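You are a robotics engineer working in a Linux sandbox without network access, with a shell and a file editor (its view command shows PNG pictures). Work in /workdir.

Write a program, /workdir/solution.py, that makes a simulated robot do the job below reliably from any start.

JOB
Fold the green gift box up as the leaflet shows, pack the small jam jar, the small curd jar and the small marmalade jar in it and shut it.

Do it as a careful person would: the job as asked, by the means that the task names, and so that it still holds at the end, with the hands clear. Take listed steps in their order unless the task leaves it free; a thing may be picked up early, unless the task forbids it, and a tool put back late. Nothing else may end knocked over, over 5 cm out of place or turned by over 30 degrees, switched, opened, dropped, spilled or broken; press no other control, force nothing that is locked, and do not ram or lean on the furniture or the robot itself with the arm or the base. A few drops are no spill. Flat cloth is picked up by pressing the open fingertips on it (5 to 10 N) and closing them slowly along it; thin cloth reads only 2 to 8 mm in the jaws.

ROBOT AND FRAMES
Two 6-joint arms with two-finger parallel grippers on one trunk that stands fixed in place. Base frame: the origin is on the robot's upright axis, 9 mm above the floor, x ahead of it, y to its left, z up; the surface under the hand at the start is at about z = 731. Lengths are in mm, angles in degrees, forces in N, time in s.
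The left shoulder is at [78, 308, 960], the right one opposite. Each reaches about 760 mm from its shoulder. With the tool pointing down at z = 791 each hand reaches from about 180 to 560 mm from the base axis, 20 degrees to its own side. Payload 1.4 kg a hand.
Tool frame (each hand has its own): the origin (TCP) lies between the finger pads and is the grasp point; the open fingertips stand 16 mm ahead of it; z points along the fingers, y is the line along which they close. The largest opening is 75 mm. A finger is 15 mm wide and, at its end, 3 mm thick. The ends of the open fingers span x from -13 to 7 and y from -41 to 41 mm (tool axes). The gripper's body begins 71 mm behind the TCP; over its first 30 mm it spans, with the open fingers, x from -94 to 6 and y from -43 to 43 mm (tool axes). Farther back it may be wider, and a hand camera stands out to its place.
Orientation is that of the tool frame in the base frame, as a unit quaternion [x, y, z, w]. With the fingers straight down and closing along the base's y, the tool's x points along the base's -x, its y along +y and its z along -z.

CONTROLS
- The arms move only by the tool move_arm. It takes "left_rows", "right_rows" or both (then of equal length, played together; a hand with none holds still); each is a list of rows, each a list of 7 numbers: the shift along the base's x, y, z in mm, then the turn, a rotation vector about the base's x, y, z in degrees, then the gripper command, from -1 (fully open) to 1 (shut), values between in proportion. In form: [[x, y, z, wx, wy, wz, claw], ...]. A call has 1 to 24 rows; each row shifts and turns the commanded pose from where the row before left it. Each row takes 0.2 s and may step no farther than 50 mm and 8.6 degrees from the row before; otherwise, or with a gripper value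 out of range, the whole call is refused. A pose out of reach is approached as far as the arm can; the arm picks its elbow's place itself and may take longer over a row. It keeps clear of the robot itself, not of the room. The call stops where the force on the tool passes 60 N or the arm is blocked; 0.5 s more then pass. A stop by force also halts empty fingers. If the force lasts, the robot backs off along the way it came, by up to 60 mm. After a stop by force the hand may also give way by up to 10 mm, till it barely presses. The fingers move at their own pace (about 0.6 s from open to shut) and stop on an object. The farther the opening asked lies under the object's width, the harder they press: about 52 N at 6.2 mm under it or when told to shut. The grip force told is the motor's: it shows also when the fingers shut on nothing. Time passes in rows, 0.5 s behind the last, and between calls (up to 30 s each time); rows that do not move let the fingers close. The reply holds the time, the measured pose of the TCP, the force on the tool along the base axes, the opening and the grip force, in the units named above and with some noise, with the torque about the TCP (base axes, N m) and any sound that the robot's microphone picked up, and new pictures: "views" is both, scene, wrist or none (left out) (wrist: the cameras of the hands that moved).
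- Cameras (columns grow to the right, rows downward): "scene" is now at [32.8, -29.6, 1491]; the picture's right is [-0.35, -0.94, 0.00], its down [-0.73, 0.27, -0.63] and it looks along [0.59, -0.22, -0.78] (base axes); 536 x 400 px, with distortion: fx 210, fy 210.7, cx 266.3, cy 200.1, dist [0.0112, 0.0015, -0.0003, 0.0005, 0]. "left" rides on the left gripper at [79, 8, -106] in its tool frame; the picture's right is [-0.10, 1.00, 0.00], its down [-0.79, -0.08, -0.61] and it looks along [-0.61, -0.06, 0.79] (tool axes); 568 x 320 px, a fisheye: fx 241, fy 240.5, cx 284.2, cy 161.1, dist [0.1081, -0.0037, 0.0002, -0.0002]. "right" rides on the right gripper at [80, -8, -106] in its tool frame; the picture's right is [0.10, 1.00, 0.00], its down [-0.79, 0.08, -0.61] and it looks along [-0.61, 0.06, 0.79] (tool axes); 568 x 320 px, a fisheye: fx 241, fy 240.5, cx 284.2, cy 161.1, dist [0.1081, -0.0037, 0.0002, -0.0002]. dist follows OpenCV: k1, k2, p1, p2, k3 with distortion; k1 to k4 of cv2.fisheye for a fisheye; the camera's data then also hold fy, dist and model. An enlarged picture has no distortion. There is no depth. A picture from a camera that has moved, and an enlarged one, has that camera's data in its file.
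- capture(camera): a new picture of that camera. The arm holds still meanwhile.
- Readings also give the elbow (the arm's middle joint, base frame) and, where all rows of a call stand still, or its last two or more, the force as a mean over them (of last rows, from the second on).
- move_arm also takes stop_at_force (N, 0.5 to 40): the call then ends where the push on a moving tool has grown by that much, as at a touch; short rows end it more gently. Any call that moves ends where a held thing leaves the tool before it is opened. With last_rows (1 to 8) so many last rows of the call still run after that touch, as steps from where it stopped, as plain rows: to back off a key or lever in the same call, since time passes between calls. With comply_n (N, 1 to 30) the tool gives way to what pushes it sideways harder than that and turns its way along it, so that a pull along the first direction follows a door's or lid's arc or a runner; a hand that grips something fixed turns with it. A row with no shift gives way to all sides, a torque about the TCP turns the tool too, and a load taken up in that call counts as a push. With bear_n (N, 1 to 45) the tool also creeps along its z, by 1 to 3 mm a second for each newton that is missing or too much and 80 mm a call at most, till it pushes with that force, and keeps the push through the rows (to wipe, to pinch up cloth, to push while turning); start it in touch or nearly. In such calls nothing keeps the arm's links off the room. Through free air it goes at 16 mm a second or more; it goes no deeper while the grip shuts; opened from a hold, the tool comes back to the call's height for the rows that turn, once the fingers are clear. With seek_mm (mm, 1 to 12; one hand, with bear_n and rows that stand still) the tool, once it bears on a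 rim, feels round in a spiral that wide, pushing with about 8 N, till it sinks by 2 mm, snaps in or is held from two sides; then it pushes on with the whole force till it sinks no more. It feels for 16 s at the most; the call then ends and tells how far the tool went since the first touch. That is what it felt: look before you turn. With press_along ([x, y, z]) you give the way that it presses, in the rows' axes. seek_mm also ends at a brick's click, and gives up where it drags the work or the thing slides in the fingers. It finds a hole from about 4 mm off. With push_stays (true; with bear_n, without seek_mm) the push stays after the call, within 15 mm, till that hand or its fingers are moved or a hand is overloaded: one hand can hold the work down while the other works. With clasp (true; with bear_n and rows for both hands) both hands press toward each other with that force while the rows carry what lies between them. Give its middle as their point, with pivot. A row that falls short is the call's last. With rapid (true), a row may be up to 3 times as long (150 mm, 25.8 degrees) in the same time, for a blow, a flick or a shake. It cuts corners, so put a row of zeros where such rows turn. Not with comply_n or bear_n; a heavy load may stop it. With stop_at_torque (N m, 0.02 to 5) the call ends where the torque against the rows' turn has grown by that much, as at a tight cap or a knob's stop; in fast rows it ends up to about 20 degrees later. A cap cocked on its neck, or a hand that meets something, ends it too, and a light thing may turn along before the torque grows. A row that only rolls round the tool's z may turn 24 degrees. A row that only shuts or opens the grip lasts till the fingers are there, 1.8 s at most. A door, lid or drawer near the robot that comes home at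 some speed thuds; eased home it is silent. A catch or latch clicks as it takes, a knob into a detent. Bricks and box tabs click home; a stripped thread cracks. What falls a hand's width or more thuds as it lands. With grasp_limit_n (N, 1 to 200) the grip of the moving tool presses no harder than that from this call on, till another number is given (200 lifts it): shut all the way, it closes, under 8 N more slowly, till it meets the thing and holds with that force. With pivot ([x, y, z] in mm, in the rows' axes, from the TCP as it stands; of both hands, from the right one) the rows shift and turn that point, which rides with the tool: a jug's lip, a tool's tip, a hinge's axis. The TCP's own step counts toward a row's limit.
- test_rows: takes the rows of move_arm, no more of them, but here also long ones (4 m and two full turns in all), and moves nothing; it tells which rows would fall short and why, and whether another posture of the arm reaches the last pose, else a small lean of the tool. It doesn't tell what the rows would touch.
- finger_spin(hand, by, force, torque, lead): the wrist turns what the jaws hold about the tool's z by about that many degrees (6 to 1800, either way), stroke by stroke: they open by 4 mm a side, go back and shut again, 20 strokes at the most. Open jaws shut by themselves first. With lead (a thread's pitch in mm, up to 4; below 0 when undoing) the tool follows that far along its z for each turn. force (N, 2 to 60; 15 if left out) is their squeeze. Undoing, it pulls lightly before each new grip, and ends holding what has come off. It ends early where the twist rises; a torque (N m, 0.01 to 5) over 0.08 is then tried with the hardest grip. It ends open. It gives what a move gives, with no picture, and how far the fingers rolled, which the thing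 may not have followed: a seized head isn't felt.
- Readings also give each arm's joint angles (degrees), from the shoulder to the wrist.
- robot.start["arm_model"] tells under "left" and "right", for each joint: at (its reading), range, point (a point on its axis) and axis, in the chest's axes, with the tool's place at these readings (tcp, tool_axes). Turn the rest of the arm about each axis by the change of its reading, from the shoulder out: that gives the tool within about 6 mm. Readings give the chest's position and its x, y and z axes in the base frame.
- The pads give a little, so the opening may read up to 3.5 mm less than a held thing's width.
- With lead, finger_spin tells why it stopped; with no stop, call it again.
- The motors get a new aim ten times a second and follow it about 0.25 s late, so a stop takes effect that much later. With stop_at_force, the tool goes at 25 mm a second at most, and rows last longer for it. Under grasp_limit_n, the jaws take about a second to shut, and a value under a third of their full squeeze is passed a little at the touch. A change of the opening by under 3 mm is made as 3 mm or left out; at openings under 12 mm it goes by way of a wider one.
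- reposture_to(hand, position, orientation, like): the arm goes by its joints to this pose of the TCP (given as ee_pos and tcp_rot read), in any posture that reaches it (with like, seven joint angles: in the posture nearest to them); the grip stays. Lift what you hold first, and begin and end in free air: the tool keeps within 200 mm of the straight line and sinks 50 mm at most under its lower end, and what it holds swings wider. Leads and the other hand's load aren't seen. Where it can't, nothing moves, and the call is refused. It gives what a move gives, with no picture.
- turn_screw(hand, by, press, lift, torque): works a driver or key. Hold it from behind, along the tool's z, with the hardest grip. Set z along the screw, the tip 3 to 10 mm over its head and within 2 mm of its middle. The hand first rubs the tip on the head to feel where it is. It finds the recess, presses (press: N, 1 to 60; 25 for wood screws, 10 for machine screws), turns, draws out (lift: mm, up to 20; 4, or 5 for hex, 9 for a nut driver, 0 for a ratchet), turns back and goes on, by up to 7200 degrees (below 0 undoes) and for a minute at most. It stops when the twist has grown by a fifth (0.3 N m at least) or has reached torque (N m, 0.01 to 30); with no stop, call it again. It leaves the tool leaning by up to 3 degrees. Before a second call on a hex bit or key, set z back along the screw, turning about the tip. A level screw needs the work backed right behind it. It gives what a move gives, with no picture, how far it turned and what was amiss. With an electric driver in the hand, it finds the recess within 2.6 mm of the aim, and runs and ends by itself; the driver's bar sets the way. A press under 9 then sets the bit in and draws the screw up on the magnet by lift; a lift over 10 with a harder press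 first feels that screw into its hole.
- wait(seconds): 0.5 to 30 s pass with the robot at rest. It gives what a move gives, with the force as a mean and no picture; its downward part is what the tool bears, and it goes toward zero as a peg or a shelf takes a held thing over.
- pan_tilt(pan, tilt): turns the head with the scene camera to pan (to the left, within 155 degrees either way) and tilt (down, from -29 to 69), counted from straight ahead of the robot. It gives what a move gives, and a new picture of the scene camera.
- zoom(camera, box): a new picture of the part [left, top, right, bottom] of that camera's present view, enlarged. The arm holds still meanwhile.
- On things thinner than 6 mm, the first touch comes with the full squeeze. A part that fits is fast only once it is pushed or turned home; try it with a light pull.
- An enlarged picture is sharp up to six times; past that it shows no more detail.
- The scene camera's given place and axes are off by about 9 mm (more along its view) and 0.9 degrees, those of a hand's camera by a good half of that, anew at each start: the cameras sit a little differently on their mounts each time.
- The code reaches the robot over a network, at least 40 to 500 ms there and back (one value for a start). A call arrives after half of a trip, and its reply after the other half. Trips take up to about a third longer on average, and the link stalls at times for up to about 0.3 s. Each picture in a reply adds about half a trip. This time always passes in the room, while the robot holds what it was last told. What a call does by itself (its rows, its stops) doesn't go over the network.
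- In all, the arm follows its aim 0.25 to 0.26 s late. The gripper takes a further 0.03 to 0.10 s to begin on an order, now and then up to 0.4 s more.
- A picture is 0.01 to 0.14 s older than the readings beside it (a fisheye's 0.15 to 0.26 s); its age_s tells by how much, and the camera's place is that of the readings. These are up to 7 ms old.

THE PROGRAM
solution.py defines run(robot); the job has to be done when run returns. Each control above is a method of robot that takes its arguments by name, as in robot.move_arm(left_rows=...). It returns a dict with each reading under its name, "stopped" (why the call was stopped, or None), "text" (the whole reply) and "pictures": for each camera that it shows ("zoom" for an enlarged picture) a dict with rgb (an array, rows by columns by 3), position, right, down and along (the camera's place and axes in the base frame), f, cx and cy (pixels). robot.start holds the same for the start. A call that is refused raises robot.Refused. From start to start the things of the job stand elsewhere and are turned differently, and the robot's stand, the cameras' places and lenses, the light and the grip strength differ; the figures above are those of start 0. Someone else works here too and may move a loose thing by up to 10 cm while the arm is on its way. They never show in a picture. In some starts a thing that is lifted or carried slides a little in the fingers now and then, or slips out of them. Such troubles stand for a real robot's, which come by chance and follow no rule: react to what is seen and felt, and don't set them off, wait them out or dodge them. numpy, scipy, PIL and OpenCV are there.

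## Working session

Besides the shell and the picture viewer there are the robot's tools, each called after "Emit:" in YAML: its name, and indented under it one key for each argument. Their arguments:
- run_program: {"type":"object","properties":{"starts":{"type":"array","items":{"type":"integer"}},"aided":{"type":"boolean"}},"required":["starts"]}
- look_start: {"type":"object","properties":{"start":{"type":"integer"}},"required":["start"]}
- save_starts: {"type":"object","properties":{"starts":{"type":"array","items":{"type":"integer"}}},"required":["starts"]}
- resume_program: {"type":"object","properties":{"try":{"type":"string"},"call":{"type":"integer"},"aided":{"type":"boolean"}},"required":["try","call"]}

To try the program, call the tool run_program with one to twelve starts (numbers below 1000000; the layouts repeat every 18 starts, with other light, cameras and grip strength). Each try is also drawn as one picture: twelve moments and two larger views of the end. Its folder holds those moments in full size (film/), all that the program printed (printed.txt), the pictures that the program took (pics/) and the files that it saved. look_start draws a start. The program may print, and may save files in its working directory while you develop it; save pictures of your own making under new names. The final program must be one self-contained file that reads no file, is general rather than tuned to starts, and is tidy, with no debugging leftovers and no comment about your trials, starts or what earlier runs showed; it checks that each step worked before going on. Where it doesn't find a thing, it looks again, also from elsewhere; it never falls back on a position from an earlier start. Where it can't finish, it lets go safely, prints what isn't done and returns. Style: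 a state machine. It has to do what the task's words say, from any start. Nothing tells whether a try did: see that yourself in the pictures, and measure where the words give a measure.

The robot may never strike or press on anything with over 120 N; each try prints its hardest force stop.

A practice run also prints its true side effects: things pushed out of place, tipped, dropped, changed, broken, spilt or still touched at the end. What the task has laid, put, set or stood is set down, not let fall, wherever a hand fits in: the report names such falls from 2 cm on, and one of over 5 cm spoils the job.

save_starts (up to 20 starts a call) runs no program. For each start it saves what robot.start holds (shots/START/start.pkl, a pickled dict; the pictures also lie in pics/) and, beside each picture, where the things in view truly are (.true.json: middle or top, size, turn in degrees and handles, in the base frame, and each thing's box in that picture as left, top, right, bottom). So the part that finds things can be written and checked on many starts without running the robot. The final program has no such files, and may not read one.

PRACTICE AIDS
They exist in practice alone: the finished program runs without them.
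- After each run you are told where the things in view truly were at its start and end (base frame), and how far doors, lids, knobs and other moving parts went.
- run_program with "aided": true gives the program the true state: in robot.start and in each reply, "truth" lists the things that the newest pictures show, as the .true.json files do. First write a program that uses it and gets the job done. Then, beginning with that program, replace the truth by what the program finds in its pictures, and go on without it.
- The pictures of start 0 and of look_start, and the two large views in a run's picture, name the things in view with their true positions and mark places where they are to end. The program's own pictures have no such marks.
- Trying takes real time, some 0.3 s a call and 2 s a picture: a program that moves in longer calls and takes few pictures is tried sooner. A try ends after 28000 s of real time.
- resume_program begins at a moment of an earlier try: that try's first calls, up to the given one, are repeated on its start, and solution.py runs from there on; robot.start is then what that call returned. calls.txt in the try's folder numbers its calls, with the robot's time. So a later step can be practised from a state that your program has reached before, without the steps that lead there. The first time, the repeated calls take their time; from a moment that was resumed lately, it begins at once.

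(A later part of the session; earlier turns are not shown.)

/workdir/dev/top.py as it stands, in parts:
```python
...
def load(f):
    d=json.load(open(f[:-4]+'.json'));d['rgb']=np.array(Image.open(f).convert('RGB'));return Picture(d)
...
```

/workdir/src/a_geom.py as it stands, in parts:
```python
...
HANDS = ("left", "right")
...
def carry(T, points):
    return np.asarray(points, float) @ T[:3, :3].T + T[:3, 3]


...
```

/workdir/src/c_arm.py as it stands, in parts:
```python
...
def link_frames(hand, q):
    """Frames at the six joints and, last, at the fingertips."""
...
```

```bash
cd /workdir && cat src/c_arm.py src/d_see.py src/e_rig.py
```

```text
# ---------------------------------------------------------------- arms
# A hand's pose is the frame of its fingertips: the tool's axes, with the
# origin midway between the ends of the fingers.

TIP = frame((0.5, 0, 15.5))
FULL_OPENING = 75.0
SHOULDER = {"left": vec(60, 300, 960), "right": vec(60, -300, 960)}
SHOULDER_OUT, UPPER_ARM, FOREARM, FOREARM_BEND, WRIST_LINK = 20.0, 264.0, 252.2, 13.76, 74.0
WRIST_TO_TIP = vec(44.0, 0, 166.0) + TIP[:3, 3]
LOWEST = vec(-140, -88, 2, -88, -88, -118)
HIGHEST = vec(140, 118, 175, 88, 88, 118)
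STIFFNESS = np.radians(vec(80, 80, 80, 10, 10, 10))  # N m for each degree that a joint gives


def joints_for(hand, pose):
    """Swing, shoulder, elbow, pitch, yaw and roll for a pose; None if it is too far."""
    axes = pose[:3, :3]
    wrist = pose[:3, 3] - axes @ WRIST_TO_TIP - SHOULDER[hand]
    swing = math.degrees(math.atan2(wrist[1], wrist[0]))
    back = turn(-swing * Z)
    wrist, axes = back @ wrist, back @ axes
    pitch = math.degrees(math.atan2(axes[0, 2], axes[2, 2])) % 360
    yaw = math.degrees(math.asin(np.clip(-axes[1, 2], -1, 1)))
    rest = (turn(pitch * Y) @ turn(yaw * X)).T @ axes
    roll = math.degrees(math.atan2(rest[1, 0], rest[0, 0]))
    out, up = wrist[0] - SHOULDER_OUT - WRIST_LINK * sin(pitch), wrist[2] - WRIST_LINK * cos(pitch)
    straight = (out * out + up * up - UPPER_ARM ** 2 - FOREARM ** 2) / (2 * UPPER_ARM * FOREARM)
    if abs(straight) >= 1:
        return None
    bend = math.degrees(math.acos(straight))
    shoulder = math.degrees(math.atan2(out, up)
                            - math.atan2(FOREARM * sin(bend), UPPER_ARM + FOREARM * cos(bend)))
    elbow = bend + FOREARM_BEND
    return vec(swing, shoulder, elbow, pitch - shoulder - elbow, yaw, roll)


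def link_frames(hand, q):
    """Frames at the six joints and, last, at the fingertips."""
    steps = ((SHOULDER[hand], Z), (SHOULDER_OUT * X, Y), (UPPER_ARM * Z, Y),
             (FOREARM * vec(-sin(FOREARM_BEND), 0, cos(FOREARM_BEND)), Y),
             (WRIST_LINK * Z, X), (0 * Z, Z))
    frames = [np.eye(4)]
    for (shift, axis), angle in zip(steps, q):
        frames.append(frames[-1] @ frame(shift, turn(axis * angle)))
    return frames[1:] + [frames[-1] @ frame(WRIST_TO_TIP)]


def tip_levers(hand, q):
    """Torque on each joint for each N, and for each N m, at the fingertips (base axes)."""
    *links, tip = link_frames(hand, q)
    axes = np.array([link[:3, axis] for link, axis in zip(links, (2, 1, 1, 1, 0, 2))])
    return np.array([np.cross(axes, [tip[:3, 3] - link[:3, 3] for link in links]) / 1000, axes])


def joint_margin(hand, pose):
    """Degrees between the pose and the nearest end of a joint."""
    q = joints_for(hand, pose)
    if q is None:
        return -90.0
    return float(min((q - LOWEST).min(), (HIGHEST - q).min(), q[2] - FOREARM_BEND - 20))


def hand_pose(tip, toe, lean=(0, 0)):
    """Fingers down at tip, their slanted edge toward the heading toe (degrees).

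    lean: degrees by which the wrist is then tipped toward x and toward y.
    """
    upright = turn(toe * Z) @ np.diag([-1.0, 1.0, -1.0])
    return frame(tip, turn((-lean[1], lean[0], 0)) @ upright)


def finger_edges(opening):
    """Points on the fingers' outline as the hand's camera sees it, and the directions there."""
    corners = np.array([(6.3, 21, -59.5), (6.3, 7.4, -27.1), (6.3, 2.7, -0.3), (6.3, 0, -0.3),
                        (-6.2, 0, -0.3), (-34.3, 1.35, -31.5)]) + (0, opening / 2 + 0.5, 0)
    spans = ((8, 0.03, 0.9), (8, 0.1, 0.92), (2, 0.4, 0.6), (3, 0.3, 0.8), (10, 0.1, 1.0))
    points, directions = [], []
    for side in (-1, 1):
        ends = corners * (1, side, 1)
        for a, b, (count, first, last) in zip(ends, ends[1:], spans):
            points += [a + (b - a) * t for t in np.linspace(first, last, count)]
            directions += [side * unit(b - a)] * count
    return np.array(points), np.array(directions)


def nudged(pose, change):
    """The pose shifted by change[:3] and turned about its own origin by change[3:]."""
    return frame(pose[:3, 3] + change[:3], turn(change[3:6]) @ pose[:3, :3])


def image_normals(picture, points, directions):
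    pixels = picture.project(points)
    along = picture.project(points + 0.3 * directions) - pixels
    along /= np.linalg.norm(along, axis=1, keepdims=True) + 1e-9
    return pixels, np.column_stack([-along[:, 1], along[:, 0]])


def calibrate_mount(picture, nominal, opening):
    """Where the camera truly sits on the hand, from the open fingers in its picture.

    Returns that frame and the share of the fingers' outline that fits it.
    """
    points, directions = finger_edges(opening)
    change = np.zeros(6)
    for reach in (20, 14, 9, 5, 3):
        view = inverse(nudged(nominal, change))
        pixels, normals = image_normals(picture, carry(view, points), directions @ view[:3, :3].T)
        offsets = np.arange(-reach, reach + 0.1, 0.5)
        light = picture.colours(pixels[:, None] + offsets[:, None] * normals[:, None]).max(-1)
        found, strength = steepest_rise(light, offsets, np.roll(light, 4, 1) < 95)
        seen = pixels + found[:, None] * normals

        def residuals(c):
            now = picture.project(carry(inverse(nudged(nominal, c)), points))
            return ((now - seen) * normals).sum(1)[strength > 25]

        change, _ = solve(residuals, change, vec(4, 4, 4, 0.3, 0.3, 0.3), reach / 6)
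    return nudged(nominal, change), np.sum(abs(residuals(change)) < 0.6) / len(points)


# ---------------------------------------------------------------- the box in pictures

def dense_outline(corners):
    corners = np.asarray(corners, float)
    return np.concatenate([np.linspace(a, b, max(1, int(np.linalg.norm(b - a) / 8)), endpoint=False)
                           for a, b in zip(corners, np.roll(corners, -1, 0))])


RIMS = {name: along_outline(panel[3], 4.0) for name, panel in PANELS.items()}
FACES = {name: dense_outline(panel[3]) for name, panel in PANELS.items()}


def box_mask(picture, view, frames, scale=2):
    """The box drawn into the picture; view takes box points to the camera's frame."""
    mask = np.zeros((picture.height * scale, picture.width * scale), np.uint8)
    for name, T in frames.items():
        for z in (0, BOARD / 2, BOARD):
            pixels = (picture.project(carry(view @ T, at_height(FACES[name], z))) + 0.5) * scale - 0.5
            cv2.fillPoly(mask, [np.round(pixels * 8).astype(np.int32)], 1, shift=3)
    return mask


def silhouette(picture, view, folds):
    """Rows of: panel number, point on the flat blank, its pixel, outward normal in the picture."""
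    frames = panel_frames(folds)
    mask = box_mask(picture, view, frames).astype(np.float32)
    rows = []
    for number, (name, T) in enumerate(frames.items()):
        points, directions = RIMS[name]
        V = view @ T
        under, normals = image_normals(picture, carry(V, at_height(points, 0)),
                                       at_height(directions, 0) @ V[:3, :3].T)
        over = picture.project(carry(V, at_height(points, BOARD)))
        middle = (under + over) / 2
        step = normals * (abs(((over - under) * normals).sum(1, keepdims=True)) / 2 + 2)
        ahead = sample(mask, (middle + step) * 2 + 0.5) > 0.5
        behind = sample(mask, (middle - step) * 2 + 0.5) > 0.5
        normals = np.where(ahead[:, None], -normals, normals)
        upper = ((over - under) * normals).sum(1) > 0
        pixels = np.where(upper[:, None], over, under)
        free = sample(mask, (pixels + 5 * normals) * 2 + 0.5) < 0.5
        keep = (ahead != behind) & free & picture.holds(pixels, 4)
        rows.append(np.column_stack([np.full(len(points), number), points, upper * BOARD,
                                     pixels, normals])[keep])
    return np.concatenate(rows)


def find_card_edges(picture, pixels, normals, reach):
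    """Along each normal, the place where green card gives way to something lighter."""
    offsets = np.arange(-reach - 6, reach + 2.1, 0.5)
    rgb = picture.colours(pixels[:, None] + offsets[:, None] * normals[:, None])
    green = greenness(rgb) > 0.12
    inside = np.roll(green, 4, 1) | np.roll(green, 8, 1) | np.roll(green, 12, 1)
    found, strength = steepest_rise(rgb[..., 0], offsets,
                                    inside & ~np.roll(green, -4, 1) & (abs(offsets) <= reach))
    return pixels + found[:, None] * normals, strength > 50


def fit_box(picture, camera, folds, free, prior, reaches):
    """Fits the camera's pose in the box frame, and the free folds, to the box's outline.

    prior is the covariance of these unknowns. Returns their change, its covariance and
    the numbers of outline points that fit and that were looked for.
    """
    root = np.linalg.cholesky(prior)

    def state(values):
        change = root @ values
        return (inverse(nudged(camera, change)),
                {**folds, **{name: folds[name] + d for name, d in zip(free, change[6:])}})

    values = np.zeros(len(prior))
    for reach in reaches:
        rows = silhouette(picture, *state(values))
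        sought = len(rows)
        if not sought:
            return np.zeros(len(prior)), prior, 0, 0
        seen, found = find_card_edges(picture, rows[:, 4:6], rows[:, 6:8], reach)
        rows, seen = rows[found], seen[found]

        def residuals(v):
            view, angles = state(v)
            T = np.array(list(panel_frames(angles).values()))[rows[:, 0].astype(int)]
            points = np.einsum("nij,nj->ni", T[:, :3, :3], rows[:, 1:4]) + T[:, :3, 3]
            return ((picture.project(carry(view, points)) - seen) * rows[:, 6:8]).sum(1)

        values, covariance = solve(residuals, values, np.full(len(values), 0.4), max(0.6, reach / 5), 2)
    fitting = int(np.sum(abs(residuals(values)) < 1.2))
    return root @ values, root @ covariance @ root.T / 0.4 ** 2, fitting, sought


# ---------------------------------------------------------------- where things truly are

class Estimate:
    """Kalman filter over the box's place, each arm's errors and the head camera's error."""

    BOX = slice(0, 4)  # x, y, table height, heading
    PART = {"left": slice(4, 22), "right": slice(22, 40), "scene": slice(40, 46)}
    # joint offsets, sag of three joints, fingertip shift, shoulder shift, shoulder turn
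    ARM_SPREAD = [1, 1, 1, 3, 3, 3] + [0.7] * 3 + [1.2] * 3 + [7] * 3 + [0.6] * 3

    def __init__(self):
        self.values = np.zeros(46)
        self.covariance = np.diag(vec(0, 0, 12, 0, *self.ARM_SPREAD * 2, 6, 6, 8, 0.6, 0.6, 0.6) ** 2)

    def box(self, values=None):
        x, y, z, angle = (self.values if values is None else values)[self.BOX]
        return frame((x, y, z), turn(angle * Z))

    def box_may_have_moved(self, shift, angle):
        self.covariance[self.BOX, self.BOX] += np.diag(vec(shift, shift, 0, angle) ** 2)

    def true_pose(self, part, read, values=None):
        """The true pose of a hand, or of the head camera, that is read as given."""
        e = (self.values if values is None else values)[self.PART[part]]
        if part == "scene":
            return nudged(read, e)
        q = joints_for(part, read)
        if q is None:
            return read
        links = link_frames(part, q)
        hand = (links[5][:3, 3] + links[6][:3, 3]) / 2
        across = links[0][:3, 0]
        levers = [(hand - links[joint][:3, 3]) @ across / 400 for joint in (1, 2, 3)]
        q = q + e[:6] + vec(0, *(e[6:9] * levers), 0, 0)
        return frame(e[12:15]) @ about(SHOULDER[part], e[15:18]) @ link_frames(part, q)[-1] @ frame(e[9:12])

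    def reading_for(self, hand, pose):
        """The reading at which the hand truly has the pose."""
        read = pose
        for _ in range(3):
            read = nudged(read, difference(pose, self.true_pose(hand, read)))
        return read

    def update(self, view_of, slack, fit):
        """Takes in a picture. view_of(values) is its camera in the box frame, slack the
        part of that which the filter doesn't model, and fit(camera, prior) the fit."""
        camera = view_of(self.values)
        jacobian = np.column_stack([difference(view_of(self.values + 0.01 * step), camera) / 0.01
                                    for step in np.eye(len(self.values))])
        prior = jacobian @ self.covariance @ jacobian.T + np.diag(slack ** 2)
        change, covariance = fit(camera, prior)
        gain = self.covariance @ jacobian.T @ np.linalg.inv(prior)
        self.values = self.values + gain @ change
        covariance = self.covariance - gain @ (prior - covariance) @ gain.T
        self.covariance = (covariance + covariance.T) / 2
        return nudged(camera, change)


def difference(pose, other):
    """The change that nudges other to pose."""
    return np.r_[pose[:3, 3] - other[:3, 3], turn_of(pose[:3, :3] @ other[:3, :3].T)]


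def between(a, b, share):
    return nudged(a, share * difference(b, a))


# ---------------------------------------------------------------- the robot

class Goal(NamedTuple):
    """A pose of the fingertips in the box frame, an opening, and what to exert there (N, N m)."""
    pose: np.ndarray
    opening: float = None
    push: np.ndarray = np.zeros(3)
    twist: np.ndarray = np.zeros(3)


class Rig:
    """The robot, moved and watched in the frame of the box."""

    def __init__(self, robot):
        self.robot = robot
        self.reply = robot.start
        self.estimate = Estimate()
        self.folds = dict.fromkeys(CREASES, 0.0)
        self.aim = {hand: self.reading(hand) for hand in HANDS}
        self.opening = {hand: self.width(hand) for hand in HANDS}
        self.goal = dict.fromkeys(HANDS)
        self.sag = {hand: np.zeros(6) for hand in HANDS}
        self.trim = {hand: np.zeros(6) for hand in HANDS}
        self.nominal_mount, self.mount = {}, {}
        for hand in HANDS:
            picture = Picture(robot.start["pictures"][hand])
            self.nominal_mount[hand] = inverse(self.reading(hand)) @ picture.pose
            self.mount[hand], _ = calibrate_mount(picture, self.nominal_mount[hand], self.width(hand))

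    def call(self, control, **arguments):
        reply = getattr(self.robot, control)(**arguments)
        if "left_ee_pos" in reply:
            self.reply = reply
        return reply

    def reading(self, hand):
        axes = Rotation.from_quat(self.reply[f"{hand}_tcp_rot"]).as_matrix()
        return frame(self.reply[f"{hand}_ee_pos"], axes) @ TIP

    def width(self, hand):
        return self.reply[f"{hand}_grip_width"]

    @property
    def box(self):
        return self.estimate.box()

    def pose(self, hand):
        """The hand's true pose in the box frame."""
        return inverse(self.box) @ nudged(self.estimate.true_pose(hand, self.reading(hand)), self.trim[hand])

    def lag(self, hand):
        """From the fingertips to their goal."""
        return self.goal[hand].pose[:3, 3] - self.pose(hand)[:3, 3]

    def joints(self, hand, pose):
        """The joint readings at which the hand truly has the pose."""
        q = joints_for(hand, self.estimate.reading_for(hand, nudged(self.box @ pose, -self.trim[hand])))
        if q is None:
            raise Trouble(f"the {hand} hand can't reach its place")
        return q

    def levers(self, hand, q):
        """Torque on each joint, in N m, for each newton at the fingertips along the box's axes."""
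        return tip_levers(hand, q)[0] @ self.box[:3, :3]

    def force(self, hand):
        """The force that the fingertips exert, from how far the joints give way."""
        q = joints_for(hand, self.reading(hand))
        give = joints_for(hand, self.aim[hand]) - q - self.sag[hand]
        return np.linalg.lstsq(self.levers(hand, q) / STIFFNESS[:, None], give, rcond=None)[0]

    def push_to_shift(self, hand, shift, pressing=None):
        """The added push that shifts the fingertips so; none of it lies along pressing."""
        levers = self.levers(hand, joints_for(hand, self.reading(hand)))
        compliance = 1000 * levers.T @ (levers * np.radians(1 / STIFFNESS)[:, None])
        free = np.eye(3) if pressing is None else np.linalg.svd([pressing])[2][1:]
        return free.T @ np.linalg.solve(free @ compliance @ free.T, free @ shift)

    def aim_for(self, hand, goal):
        q = self.joints(hand, goal.pose)
        levers, axes = tip_levers(hand, q) @ self.box[:3, :3]
        return link_frames(hand, q + self.sag[hand] + (levers @ goal.push + axes @ goal.twist) / STIFFNESS)[-1]

    def move(self, speed=150.0, rest=0, **arguments):
        """Moves each named hand through its goals or poses; with None it waits a turn.

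        The hands' lists are played together; other arguments go to move_arm.
        """
        paths = {hand: arguments.pop(hand) for hand in HANDS if hand in arguments}
        paths = {hand: path if isinstance(path, list) else [path] for hand, path in paths.items()}
        rows = {hand: [] for hand in paths}
        for index in range(max(map(len, paths.values()))):
            legs, count = {}, 1
            for hand, path in paths.items():
                before = self.aim[hand], self.opening[hand]
                if index < len(path) and path[index] is not None:
                    goal = path[index] if isinstance(path[index], Goal) else Goal(path[index])
                    self.goal[hand], self.aim[hand] = goal, self.aim_for(hand, goal)
                    if goal.opening is not None:
                        self.opening[hand] = goal.opening
                legs[hand] = (*before, self.aim[hand], self.opening[hand])
                change = difference(self.aim[hand], before[0])
                count = max(count, math.ceil(np.linalg.norm(change[:3]) / (0.2 * speed)),
                            math.ceil(np.linalg.norm(change[3:]) / min(7.0, speed / 10)))
            for hand, (a, was, b, now) in legs.items():
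                tools = [between(a, b, i / count) @ inverse(TIP) for i in range(count + 1)]
                rows[hand] += [[*difference(tools[i + 1], tools[i]), claw(was + (now - was) * (i + 1) / count)]
                               for i in range(count)]
        for hand in rows:
            rows[hand] += [[0] * 6 + [claw(self.opening[hand])]] * rest
        for first in range(0, len(next(iter(rows.values()))), 24):
            part = {f"{hand}_rows": np.round(r[first:first + 24], 4).tolist() for hand, r in rows.items()}
            reply = self.call("move_arm", **part, **arguments)
            if reply["stopped"] or "out of reach" in reply["text"]:
                self.aim.update({hand: self.reading(hand) for hand in rows})
                raise Trouble(f"a move was stopped: {reply['stopped'] or 'out of reach'}")

    def learn_sag(self, hand, share):
        """To be called in free air."""
        give = joints_for(hand, self.aim[hand]) - joints_for(hand, self.reading(hand))
        self.sag[hand] += share * (give - self.sag[hand])

    def go(self, **arguments):
        """A move that ends in free air."""
        self.move(**arguments)
        for hand in HANDS:
            if hand in arguments:
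                self.learn_sag(hand, 0.4)

    def settle(self, *hands, tolerance=1.2):
        """Brings hands that are in free air closer to their goals."""
        for _ in range(4):
            off = [hand for hand in hands if np.linalg.norm(self.lag(hand)) > tolerance]
            if not off:
                return
            for hand in off:
                self.learn_sag(hand, 0.9)
            self.move(**{hand: self.goal[hand] for hand in off})

    def relax(self, *hands):
        """Takes all load off the hands where they are."""
        self.move(**{hand: self.pose(hand) for hand in hands})

    def expect_box(self, place, shift, angle):
        """The box is about to be at place, give or take shift and angle."""
        self.estimate.values[[0, 1, 3]] = *place[:2, 3], heading(place)
        self.estimate.box_may_have_moved(shift, angle)

    def look(self, hand, free=(), doubt=15.0, reaches=(14, 8, 4, 2.5), loaded=False):
        """Looks with a hand's camera and corrects the hand's pose and the free folds."""
        picture = Picture(self.call("capture", camera=hand)["pictures"][hand])
        read = picture.pose @ inverse(self.nominal_mount[hand])
        estimate, counts = self.estimate, []

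        def view_of(values):
            return inverse(estimate.box(values)) @ estimate.true_pose(hand, read, values) @ self.mount[hand]

        def fit(camera, prior):
            whole = np.diag(np.full(6 + len(free), doubt ** 2, float))
            whole[:6, :6] = prior
            change, covariance, *found = fit_box(picture, camera, self.folds, free, whole, reaches)
            counts.extend(found)
            for name, d in zip(free, change[6:]):
                self.folds[name] += d
            return change[:6], covariance[:6, :6]

        slack = vec(0.8, 0.8, 0.5, 0.15, 0.15, 0.15) * (4 if loaded else 1)
        camera = estimate.update(view_of, slack, fit)
        self.trim[hand] = difference(self.box @ camera @ inverse(self.mount[hand]), estimate.true_pose(hand, read))
        return counts


def claw(opening):
    return float(np.clip(1 - 2 * opening / FULL_OPENING, -1, 1))
```

```bash
cd /workdir && cat dev/h.py dev/ops.py dev/mk.sh dev/e23.py; ls dev/e*.py; cat dev/dry.py dev/chk.py
```

```text
import pickle, copy, os
np.set_printoptions(precision=1,suppress=True,linewidth=200)
def tname(n):
    n=n.replace('green gift box','').strip().replace('wall top','top').replace(' wall','').replace('lid wing','wing').replace('tuck ','')
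    return n
SHORT=lambda n:''.join(w[0] for w in n.split()) if ' ' in n else n
class Dev(Rig):
    def __init__(s,robot,state=None):
        s.robot=robot;s.n=0;s.T={};s.states={};s.pics=[]
        if state:
            S=pickle.load(open('/workdir/runs/'+state[0]+'/states.pkl','rb'))
            s.goal=dict.fromkeys(HANDS);s.sag={h:np.zeros(6) for h in HANDS}
            s.n=state[1];s.__dict__.update(unpack(S[s.n]));s.reply=robot.start
        else:
            Rig.__init__(s,robot);s.take(robot.start)
            T=s.T[''];s.estimate.values[:4]=[*T['centre'][:2],T['centre'][2]-1.5,T['yaw']];s.estimate.box_may_have_moved(1,.5);s.estimate.covariance[2,2]=1
    def take(s,r):
        s.fresh={tname(t['name']):t for t in r.get('truth',[])};s.T.update(s.fresh)
    def call(s,control,**a):
        r=Rig.call(s,control,**a);s.n+=1;s.take(r)
        odd=[l for l in r['text'].split('\n') if not l.startswith(('time_s','left_','right_','chest','head','left joints','right joints')) and control=='move_arm']
        if odd or r.get('stopped'): print('  !',s.n,r.get('stopped'),' | '.join(odd)[:220])
        return r
    def move(s,**a):
        for h in HANDS:
            if h in a:
                for st in (a[h] if isinstance(a[h],list) else [a[h]]):
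                    P=st[0] if isinstance(st,tuple) else st
                    if P is not None and joint_margin(h,s.box@P)<1:
                        q=joints_for(h,s.box@P);raise RuntimeError(f'{h} margin {P[:3,3]} {q}')
        return Rig.move(s,**a)
    def mark(s,tag=''):
        s.states[s.n]=pack({k:v for k,v in s.__dict__.items() if k not in('robot','states','pics','reply','n')})
        pickle.dump(s.states,open('states.pkl','wb'));print('MARK',s.n,tag)
    def tfolds(s):
        for k,t in s.fresh.items():
            if 'now' in t: s.folds[k]=t['now']
    def rep(s,tag,*hands,cam=None):
        if cam: s.call('capture',camera=cam)
        s.tfolds();b=s.T['']
        print(s.n,tag,*[f"{h[0].upper()}{s.pose(h)[:3,3]} F{s.force(h).round()} w{s.width(h):.0f}" for h in hands],'box',*[f'{x:.0f}' for x in b['centre']+[b['yaw']]],f"t{b['tilt']}" if b.get('tilt') else '',' '.join(f"{SHORT(k)}={t['now']:.0f}" for k,t in s.fresh.items() if abs(t.get('now',0))>0.9))
def pack(d):
    d=dict(d);d['estimate']=dict(d['estimate'].__dict__);d['goal']={h:g and tuple(g) for h,g in d['goal'].items()};return copy.deepcopy(d)
def unpack(d):
    e=Estimate();e.__dict__.update(d['estimate']);w,V=np.linalg.eigh((e.covariance+e.covariance.T)/2);e.covariance=V*np.maximum(w,1e-3)@V.T;d['estimate']=e
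    if 'goal' in d: d['goal']={h:g and Goal(*g) for h,g in d['goal'].items()}
    return d
def sync(r,*hands):
    for h in hands:
        r.aim[h]=r.reading(h)
def retruth(r,cam='scene'):
    r.call('capture',camera=cam);T=r.T[''];r.estimate.values[[0,1,3]]=[*T['centre'][:2],T['yaw']];r.estimate.box_may_have_moved(.6,.4)
def test(r,h,*Ps,world=True):
    rows=[];a=r.aim[h]@inverse(TIP)
    for P in Ps:
        b=(P if world else r.reading_for(h,P))@inverse(TIP);rows.append([*map(float,difference(b,a)),1.]);a=b
    return r.robot.test_rows(**{h+'_rows':rows})
def padpose(tip,toe,lean,op,out):
    P=hand_pose(tip,toe,lean);s=np.sign(P[:3,1]@out)
    return P@frame((0,-s*op/2,0))
def mirror(P): return np.diag([-1.,1,1,1])@P@np.diag([1.,-1,1,1])
def up(P,z): return nudged(P,vec(0,0,z,0,0,0))
def M(hand,P): return P if hand=='right' else mirror(P)
OTHER={'left':'right','right':'left'}
WIDE=(30,20,12,6,3)
def easy(hand,tip,extra=0):
    """world pose with the fingertips at tip, comfortable for the arm"""
    tip=np.asarray(tip,float);d=tip[:2]-SHOULDER[hand][:2];far=np.linalg.norm(d);d=d/far
    lean=-d*np.clip((far-430)/4+extra,0,60)+vec(np.clip((290-tip[0])/1.7,0,40),0)
    return hand_pose(tip,math.degrees(math.atan2(d[1],d[0])),lean)
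def rest_pose(r,h): return inverse(r.box)@hand_pose([320,330 if h=='left' else -330,r.box[2,3]+180],0)
def place(r,x,y,yaw): return frame((x,y,r.box[2,3]),turn(yaw*Z))
def panel(r,name,angle): return panel_frames({**r.folds,name:angle})[name]
def cage(r,corner,B1):
    B0=r.box
    def P(h,t,off,z):
        c=vec(*corner[h]);p=carry(between(B0,B1,t),[*(c+off*np.sign(c)),z])
        return inverse(r.box)@easy(h,p)
    r.go(**{h:[Goal(P(h,0,14,80),0),P(h,0,14,12)] for h in HANDS});print(r.look('left'),r.look('right'));r.settle(*HANDS,tolerance=3)
    r.move(**{h:Goal(P(h,0,14,0),push=-1.5*Z) for h in HANDS},speed=60)
    push={h:-1.5*Z for h in HANDS}
    n=math.ceil(max(np.linalg.norm(P(h,1,6,0)[:3,3]-P(h,0,6,0)[:3,3]) for h in HANDS)/25)
    for t in [0,*np.linspace(0,1,n+1)[1:],1]:
        goals={h:P(h,t,5,0) for h in HANDS}
        drag={h:goals[h][:3,3]-r.pose(h)[:3,3] for h in HANDS}
        r.move(**{h:Goal(goals[h],push=push[h]+1.5*drag[h]*(1,1,0)/max(6,np.linalg.norm(drag[h]))) for h in HANDS},speed=80)
        for h in HANDS: push[h]=push[h]+0.5*r.push_to_shift(h,r.lag(h),Z)
        print('  lag',*[r.lag(h) for h in HANDS],'push',*push.values())
    r.relax(*HANDS)
    r.go(**{h:[up(r.pose(h),15),up(r.pose(h),100)] for h in HANDS});r.expect_box(B1,10,4)
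    print(r.look('left',reaches=WIDE),r.look('right',reaches=WIDE),r.box[:3,3],heading(r.box));r.rep('caged')
def crack(r,h,name,edge,out,toe,top,w=74):
    """edge: a point on the free edge of the flat blank"""
    axis=np.cross(out,Z);edge=vec(*edge,0);P=about(edge+3*out,-2.4*axis)@hand_pose(edge+(3-w/2)*out,toe)
    r.go(**{h:[Goal(up(P,70),w),up(P,12)]});print(r.look(h));r.settle(h)
    def G(P,inner,outer,op):
        a=P[:3,1]*np.sign(P[:3,1]@out)*w/2000
        return Goal(P,op,inner+outer,np.cross(a,outer-inner))
    def tips():
        P=r.pose(h);a=P[:3,1]*np.sign(P[:3,1]@out)*r.width(h)/2;return f"in {P[:3,3]-a} out {P[:3,3]+a} grip {r.reply[h+'_gripper_force']} w {r.width(h)} F {r.force(h)}"
    r.move(**{h:[G(P,-Z,-Z,w),G(P,-32*Z-2*out,-4*Z,w)]},speed=100);print(tips())
    P=nudged(P,np.r_[-1.5*out,0,0,0])
    r.move(**{h:G(P,-32*Z-5*out,-4*Z,0)},grasp_limit_n=20,rest=2);print(tips())
    pivot=edge-(w-3)*out+3*Z
    for a in (10,25,40,top):
        r.move(**{h:[G(about(pivot,b*axis)@P,-35*Z-5*out,4*Z,0) for b in (a-7,a)]},speed=100);print(tips())
    r.rep('cracked',h,cam=h)
    Q=about(pivot,top*axis)@P
    r.move(**{h:G(Q,-10*Z,0*Z,75)},rest=1)
    r.go(**{h:[Q,nudged(Q,np.r_[-25*Q[:3,2],0,0,0]),up(P,100)]},grasp_limit_n=200)
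def back_off(P,d): return P@frame((0,0,-d))
def front_grip(h,a,opening=None,down=0,torque=0):
    H=vec(-30 if h=='left' else 30,-51.5,1.5)
    P=about(H,-(a-90)*X)@M(h,hand_pose([30,-51.5,44.5],180,(10,0)))
    return Goal(P,opening,-down*Z,np.cross((H-P[:3,3])/1000,-down*Z)-torque*X)
def fold_front(r,h,B1,B2,top=155):
    a=max(r.folds['front'],28);P=front_grip(h,a).pose
    r.go(**{h:[Goal(up(back_off(P,40),80),24),back_off(P,40)]});print(r.look(h,free=['front'],doubt=3),r.folds['front']);r.settle(h)
    r.go(**{h:P},speed=60);r.rep('at',h,cam=h)
    r.move(**{h:Goal(P,0)},grasp_limit_n=30,rest=2);r.rep('pinched',h)
    r.move(**{h:[front_grip(h,b,None,7,.3) for b in np.linspace(a+10,90,6)]},speed=100);r.rep('up',h,cam=h);r.mark()
    B0=r.box
    for t in (.5,1):
        r.expect_box(between(B0,B1,t),8,3);r.move(**{h:front_grip(h,90,None,2,.3)},speed=120)
    r.rep('turned',h,cam=h)
    for b in (120,140,top):
        r.move(**{h:[front_grip(h,c,None,7,.4) for c in (b-10,b)]},speed=100);r.rep('over',h,cam=h)
    r.move(**{h:[front_grip(h,c,None,5,0) for c in np.linspace(top-10,90,6)]},speed=100);r.rep('back',h,cam=h)
    r.expect_box(B2,8,3);r.move(**{h:front_grip(h,88,None,1,0)},speed=120);r.folds['front']=88
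    print(r.look(h,free=['front'],doubt=4,reaches=WIDE),r.folds['front'],r.box[:3,3],heading(r.box));r.rep('home',h);r.mark()
#!/bin/bash
cd /workdir; cat src/[a-e]_*.py dev/h.py "$@" > solution.py; python3 -m py_compile solution.py
def run(robot):
    r=Dev(robot);rng=np.random.default_rng(1);log=[];zt=r.box[2,3]
    W=lambda P:inverse(r.box)@P
    def rand(h):
        s=1 if h=='left' else -1
        while 1:
            a=rng.uniform(0,360);l=rng.uniform(0,60)
            P=hand_pose([rng.uniform(300,580),s*rng.uniform(130,380),zt+rng.uniform(120,200)],-s*rng.uniform(-90,130),(l*cos(a),l*sin(a)))
            Ps=[between(r.aim[h],P,t) for t in np.linspace(0.1,1,10)]
            cs=[carry(Q,[[-20,0,-103],[-44,0,-200],[90,0,-130]]) for Q in Ps]
            if all(joint_margin(h,Q)>8 and c[0,0]>300 and (s*c[:,1]).min()>110 and c[:,2].min()>zt+100 and c[:,0].max()<580 for Q,c in zip(Ps,cs)) : return P
    r.move(left=W(hand_pose([380,280,zt+200],0)),right=W(hand_pose([380,-280,zt+200],0)))
    for i in range(45):
        was={h:r.aim[h] for h in HANDS}
        if i%3==0: g={h:W(rand(h)) for h in HANDS}
        else: g={h:nudged(r.goal[h].pose,np.r_[rng.normal(0,8,3),0,0,0]) for h in HANDS}
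        r.move(**g,speed=200 if i%3==0 else 80)
        for h in HANDS: log.append((h,joints_for(h,was[h]),joints_for(h,between(was[h],r.aim[h],.9)),joints_for(h,r.aim[h]),joints_for(h,r.reading(h)),r.reply[h+'_force']))
    pickle.dump(log,open('log.pkl','wb'))
    r.call('pan_tilt',pan=120,tilt=0)
dev/e1.py
dev/e10.py
dev/e11.py
dev/e12.py
dev/e13.py
dev/e14.py
dev/e15.py
dev/e16.py
dev/e17.py
dev/e18.py
dev/e19.py
dev/e2.py
dev/e20.py
dev/e21.py
dev/e22.py
dev/e23.py
dev/e3.py
dev/e4.py
dev/e5.py
dev/e6.py
dev/e7.py
dev/e8.py
dev/e9.py
# dry run of solution.py on a kinematic mock: margins and clearances of every goal
import sys,os
exec(open('/workdir/dev/chk.py').read())
G={'__name__':'sol'};exec(compile(open('/workdir/solution.py').read(),'solution.py','exec'),G)
os.chdir('/tmp')
pic0=pickle.load(open('/workdir/shots/10/start.pkl','rb'))['pictures']
V='-v' in sys.argv
class Mock:
    Refused=RuntimeError;start={}
    def reply(s,**k):
        r=s.r;d={'stopped':None,'text':'','time_s':0}
        for h in HANDS:
            g=r.goal[h]
            if g is not None and h in s.moved: s.at[h]=link_frames(h,r.joints(h,g.pose))[-1]
            T=s.at[h]@inverse(TIP)
            d.update({h+'_ee_pos':list(T[:3,3]),h+'_tcp_rot':list(Rotation.from_matrix(T[:3,:3]).as_quat()),h+'_grip_width':max(r.opening[h],2),h+'_force':[0,0,0],h+'_moment':[0,0,0],h+'_gripper_force':0})
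        s.moved=();return {**d,**k}
    def move_arm(s,**a):
        s.moved=[h for h in HANDS if h+'_rows' in a]
        for h in s.moved:
            rows=np.array(a[h+'_rows']);assert len(rows)<=24 and np.linalg.norm(rows[:,:3],axis=1).max()<=50 and np.linalg.norm(rows[:,3:6],axis=1).max()<=8.6
        return s.reply()
    def wait(s,**a): return s.reply()
    def capture(s,camera):
        r=s.r
        if camera=='scene': return s.reply()
        C=s.at[camera]@r.nominal_mount[camera];d=dict(pic0[camera],position=C[:3,3],right=C[:3,0],down=C[:3,1],along=C[:3,2])
        m=G['box_mask'](G['Picture'](d),inverse(r.pose(camera)@r.mount[camera]),panel_frames(r.folds)).astype(np.float32)
        m=cv2.resize(m,None,fx=.5,fy=.5,interpolation=cv2.INTER_AREA)[...,None];d['rgb']=m*vec(50,100,70)+(1-m)*210
        return s.reply(pictures={camera:d})
mock=Mock();Dev=G['Dev'];init=Dev.__init__;move=G['Rig'].move
def ini(s,robot,state=None):
    init(s,robot,state);mock.r=s;mock.moved=();mock.at=dict(s.aim);s.reply=mock.reply();s.fresh={}
from scipy.spatial import cKDTree
def mv(s,**a):
    paths={h:a[h] if isinstance(a[h],list) else [a[h]] for h in HANDS if h in a}
    now={h:(s.pose(h),s.opening[h]) for h in HANDS};worst={}
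    def low(k,v): worst[k]=min(worst.get(k,1e9),v)
    for i in range(max(map(len,paths.values()))):
        nxt=dict(now)
        for h,p in paths.items():
            if i<len(p) and p[i] is not None:
                g=p[i] if isinstance(p[i],tuple) else (p[i],None);nxt[h]=(g[0],now[h][1] if g[1] is None else g[1])
        for t in (.25,.5,.75,1):
            cl={}
            for h in HANDS:
                P=between(now[h][0],nxt[h][0],t);parts=hand_parts(now[h][1]+t*(nxt[h][1]-now[h][1]),1 if h=='right' else -1);cl[h]=carry(P,np.concatenate(list(parts.values())))
                if h not in paths: continue
                low((h[0],'jm',12),joint_margin(h,s.box@P));low((h[0],'gap',25),body_gap(s.box@P))
                for nm,p in parts.items():
                    q=carry(P,p)
                    if nm[0]!='f': low((h[0],nm+':table',12),q[:,2].min())
                    else: q=q[p[:,2]<-24]
                    for n,d in panel_dist(q,s.folds).items(): low((h[0],nm+':'+SH(n),6),d.min())
            low(('','hands',45),cKDTree(cl['left']).query(cl['right'])[0].min())
        now=nxt
    bad=[f'{h}.{k} {v:.0f}' for (h,k,lim),v in worst.items() if v<lim]
    if bad: print('  ~~',sys._getframe(2).f_code.co_name if sys._getframe(2).f_code.co_name not in('go','settle') else sys._getframe(3).f_code.co_name,s.n,*[now[h][0][:3,3].round() for h in paths],', '.join(bad))
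    return move(s,**a)
Dev.__init__=ini;G['Rig'].move=mv;G['DRY']=True
if not V: G['print']=lambda *a,**k: print(*a) if a[:1]==('MARK',) else None
G['run'](mock);print('calls to',mock.r.n)
# offline clearance checks
exec(open('/workdir/dev/off.py').read())
def hand_parts(w,side=1):
    parts={}
    for nm,s in (('f+',1),('f-',-1)):
        p=[]
        for h in np.arange(0,87,3.):
            t=np.interp(h,[0,27,60,87],[2.7,7.4,21,22]);x0=max(-94,-6.2-0.92*h)
            for x in np.linspace(x0,6.3,max(2,int((6.3-x0)/5)+1)):
                tt=t if x>-12 else np.interp(x,[x0,-12],[max(2.7,t*.6),t])
                p+=[(x,s*w/2,-h),(x,s*(w/2+tt),-h)]
        parts[nm]=np.array(p)
    def box(a,b,st=7):
        g=np.stack(np.meshgrid(*[np.linspace(i,j,int(abs(j-i)/st)+2) for i,j in zip(a,b)]),-1).reshape(-1,3)
        return g[(np.isclose(g,a)|np.isclose(g,b)).any(1)]
    parts['body']=box((-94,-45,-120),(7,45,-78))
    parts['wrist']=box((-78,-34,-215),(-10,34,-120),9)
    parts['cam']=np.r_[box((60,-8*side-22,-155),(105,-8*side+22,-112)),box((0,-15,-145),(60,15,-122))]
    return parts
DM={}
for n,p in PANELS.items():
    m=np.ones((1400,1400),np.uint8);cv2.fillPoly(m,[np.round((np.array(p[3],float)+350)*2).astype(np.int32)],0)
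    DM[n]=cv2.distanceTransform(m,cv2.DIST_L2,5)/2
def panel_dist(pts,folds):
    out={}
    for n,T in panel_frames(folds).items():
        q=carry(inverse(T),pts);i=np.clip(np.round((q[:,:2]+350)*2).astype(int),0,1399)
        out[n]=np.hypot(DM[n][i[:,1],i[:,0]],np.maximum(0,abs(q[:,2]-1.5)-1.5))
    return out
SH=lambda n:''.join(w[0] for w in n.split()) if ' ' in n else n
def check(tag,hand,P,w,folds={},other=None,boxes=((400,0,740,-90),),near=8):
    parts=hand_parts(w,1 if hand=='right' else -1);msg=[]
    for nm,p in parts.items():
        q=carry(P,p)
        if nm[0]!='f' and q[:,2].min()<near+4: msg.append(f'{nm}:table {q[:,2].min():.0f}')
        for n,d in panel_dist(q,folds).items():
            if d.min()<near: msg.append(f'{nm}:{SH(n)} {d.min():.0f}'+(f'@{-p[d.argmin(),2]:.0f}' if nm[0]=='f' else ''))
    if other is not None:
        from scipy.spatial import cKDTree
        o=carry(other[0],np.concatenate(list(hand_parts(other[1],-1 if hand=='right' else 1).values())))
        msg.append(f'other {cKDTree(o).query(carry(P,np.concatenate(list(parts.values()))))[0].min():.0f}')
    ms=[]
    for b in boxes:
        W=frame(b[:3],turn(b[3]*Z))@P;ms.append(f'{joint_margin(hand,W):.0f}/{body_gap(W):.0f}')
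    print(f'{tag:10s}',P[:3,3],'m',' '.join(ms),'|',', '.join(msg))
def body_gap(W):
    c=carry(W,[-20,0,-103]);h=(c[2]-850)/100;return c[0]-247+36.5*h+13*max(h,-1.4)**2
def mirror(P): return np.diag([-1.,1,1,1])@P@np.diag([1.,-1,1,1])
def padpose(tip,toe,lean,op,out):
    P=hand_pose(tip,toe,lean);s=np.sign(P[:3,1]@out)
    return P@frame((0,-s*op/2,0))
```

```bash
cd /workdir && cat dev/off.py && cat > dev/sag.py <<'EOF'
exec(open('/workdir/dev/off.py').read())
np.set_printoptions(precision=2,suppress=True,linewidth=200)
def grav(h,q):
    L=link_frames(h,q);axes=np.array([l[:3,a] for l,a in zip(L,(2,1,1,1,0,2))])
    # mass points: elbow, pitch joint, yaw joint, hand x, hand z
    def tq(p,upto): return np.array([np.cross(p-L[j][:3,3],-Z)@axes[j] if j<=upto else 0 for j in range(6)])/100
    return tq(L[2][:3,3],1),tq(L[3][:3,3],2),tq(L[4][:3,3],3),tq(carry(L[5],[0,0,100]),5)-tq(L[4][:3,3],5),tq(carry(L[5],[100,0,0]),5)-tq(L[4][:3,3],5)
for s in (4,7,12):
    log=pickle.load(open(f'/workdir/runs/036_start{s}/log.pkl','rb'))
    for h in HANDS:
        L=[l for l in log if l[0]==h]
        give=np.array([l[3]-l[4] for l in L]);dq=np.array([l[3]-l[2] for l in L]);dqa=np.array([l[3]-l[1] for l in L])
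        G=np.array([grav(h,l[4]) for l in L])
        print(s,h,'mean',give.mean(0),'sd',give.std(0))
        prev=np.r_[give[:1],give[:-1]]
        for j in range(6):
            Gj=G[:,:,j];
            if j in(1,2,3): Gj=np.column_stack([Gj[:,0] if j==1 else 0*Gj[:,0],Gj[:,1]*(j<3),Gj[:,2],Gj[:,3],Gj[:,4]])
            big=(np.arange(len(L))%3==0)
            sg=np.where(big,np.sign(dq[:,j]),np.sign(dqa[:,j]));ok=np.where(big,abs(dq[:,j])>.3,abs(dqa[:,j])>1.5)
            A=np.column_stack([np.ones(len(L)),sg,Gj])[ok];c=np.linalg.lstsq(A.T@A+np.diag([0,0]+[.01]*5),A.T@give[ok,j],rcond=None)[0]
            print('   j',j,'n',ok.sum(),c,'res %.2f'%(give[ok,j]-A@c).std())
EOF
python3 dev/sag.py
```

```text
import pickle,json,glob,sys
for f in sorted(glob.glob('/workdir/src/[a-e]_*.py')): exec(open(f).read())
np.set_printoptions(precision=1,suppress=True,linewidth=200)
def truth(s):
    th={}
    for c in ('left','right','scene'):
        for t in json.load(open(f'/workdir/shots/{s}/pics/000_{c}.true.json'))['things']: th[t['name']]=t
    return th
def boxof(s):
    b=truth(s)['green gift box'];return frame((*b['centre'][:2],b['foot_top_z'][0]),turn(b['yaw']*Z))
4 left mean [ 0.    0.11 -0.35  0.28  0.01  0.04] sd [0.18 0.41 0.61 0.47 0.36 0.3 ]
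   j 0 n 19 [-0.03  0.13  0.    0.    0.    0.    0.  ] res 0.15
   j 1 n 26 [-1.96  0.31 -0.63  2.32 -1.48  1.32  0.08] res 0.25
   j 2 n 28 [ 1.36  0.3   0.   -2.21  1.34 -0.71 -0.39] res 0.55
   j 3 n 32 [ 0.5   0.22  0.    0.   -0.63  0.11  0.27] res 0.43
   j 4 n 17 [ 0.02  0.38  0.    0.   -0.   -0.06 -0.11] res 0.14
   j 5 n 23 [0.01 0.26 0.   0.   0.   0.   0.18] res 0.20
4 right mean [ 0.05  0.29 -0.3   0.05 -0.06  0.14] sd [0.17 0.4  0.43 0.39 0.29 0.25]
   j 0 n 22 [0.06 0.14 0.   0.   0.   0.   0.  ] res 0.09
   j 1 n 30 [ 0.69  0.37  0.13 -0.39  0.26 -0.3   0.01] res 0.20
   j 2 n 34 [-0.53  0.29 -0.    1.05 -1.06  1.32 -0.16] res 0.27
   j 3 n 27 [ 0.11  0.21  0.   -0.    1.2  -1.07  0.1 ] res 0.27
   j 4 n 16 [ 0.    0.18 -0.    0.   -0.   -0.27 -0.25] res 0.10
   j 5 n 20 [ 0.12  0.19  0.    0.    0.   -0.   -0.05] res 0.15
7 left mean [-0.06  0.04 -0.09  0.06  0.18 -0.17] sd [0.18 0.4  0.41 0.42 0.24 0.23]
   j 0 n 21 [-0.05  0.15  0.    0.    0.    0.    0.  ] res 0.12
   j 1 n 30 [-0.9   0.35 -0.36 -0.13  0.48 -0.17 -0.05] res 0.16
   j 2 n 33 [ 0.76  0.31  0.    0.69 -1.08  0.67 -0.26] res 0.21
   j 3 n 29 [ 0.23  0.23 -0.   -0.    2.16 -1.4   0.44] res 0.23
   j 4 n 15 [ 0.1   0.18 -0.   -0.   -0.   -0.32 -0.11] res 0.13
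   j 5 n 22 [-0.16  0.18  0.    0.    0.   -0.   -0.11] res 0.18
7 right mean [ 0.05  0.12 -0.28  0.13 -0.02 -0.01] sd [0.21 0.42 0.52 0.51 0.25 0.29]
   j 0 n 25 [0.03 0.17 0.   0.   0.   0.   0.  ] res 0.14
   j 1 n 22 [-2.72  0.33 -0.76  0.9   0.12  0.28 -0.3 ] res 0.16
   j 2 n 32 [ 7.77  0.26  0.   -1.84 -1.39  0.9   0.46] res 0.35
   j 3 n 26 [ 0.07  0.22 -0.    0.   -1.35  0.49 -0.35] res 0.35
   j 4 n 14 [-0.01  0.24 -0.   -0.   -0.    0.38 -0.13] res 0.12
   j 5 n 24 [ 0.    0.15  0.   -0.    0.   -0.   -0.09] res 0.20
12 left mean [ 0.1  -0.13  0.03 -0.    0.21 -0.06] sd [0.2  0.33 0.39 0.42 0.3  0.24]
   j 0 n 19 [0.06 0.2  0.   0.   0.   0.   0.  ] res 0.13
   j 1 n 29 [ 0.17  0.31  0.03 -0.71  0.62 -0.47  0.09] res 0.14
   j 2 n 33 [-0.17  0.28  0.   -0.3   0.32 -0.35 -0.34] res 0.20
   j 3 n 31 [ 0.12  0.2  -0.    0.   -0.73  0.94  0.49] res 0.21
   j 4 n 17 [ 0.14  0.26  0.    0.    0.   -0.17  0.02] res 0.15
   j 5 n 20 [-0.03  0.23  0.    0.    0.   -0.    0.03] res 0.15
12 right mean [-0.03  0.2  -0.22  0.05  0.06 -0.04] sd [0.19 0.35 0.43 0.41 0.26 0.27]
   j 0 n 20 [0.   0.15 0.   0.   0.   0.   0.  ] res 0.13
   j 1 n 27 [ 0.02  0.32 -0.17  0.21 -0.12 -0.02 -0.13] res 0.16
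   j 2 n 34 [ 0.98  0.28  0.   -0.53  0.13  0.36  0.62] res 0.23
   j 3 n 21 [-0.16  0.2  -0.    0.   -0.66 -0.22 -0.6 ] res 0.21
   j 4 n 17 [ 0.01  0.22 -0.    0.    0.    0.57 -0.11] res 0.14
   j 5 n 20 [-0.07  0.12  0.    0.    0.   -0.   -0.57] res 0.15
```

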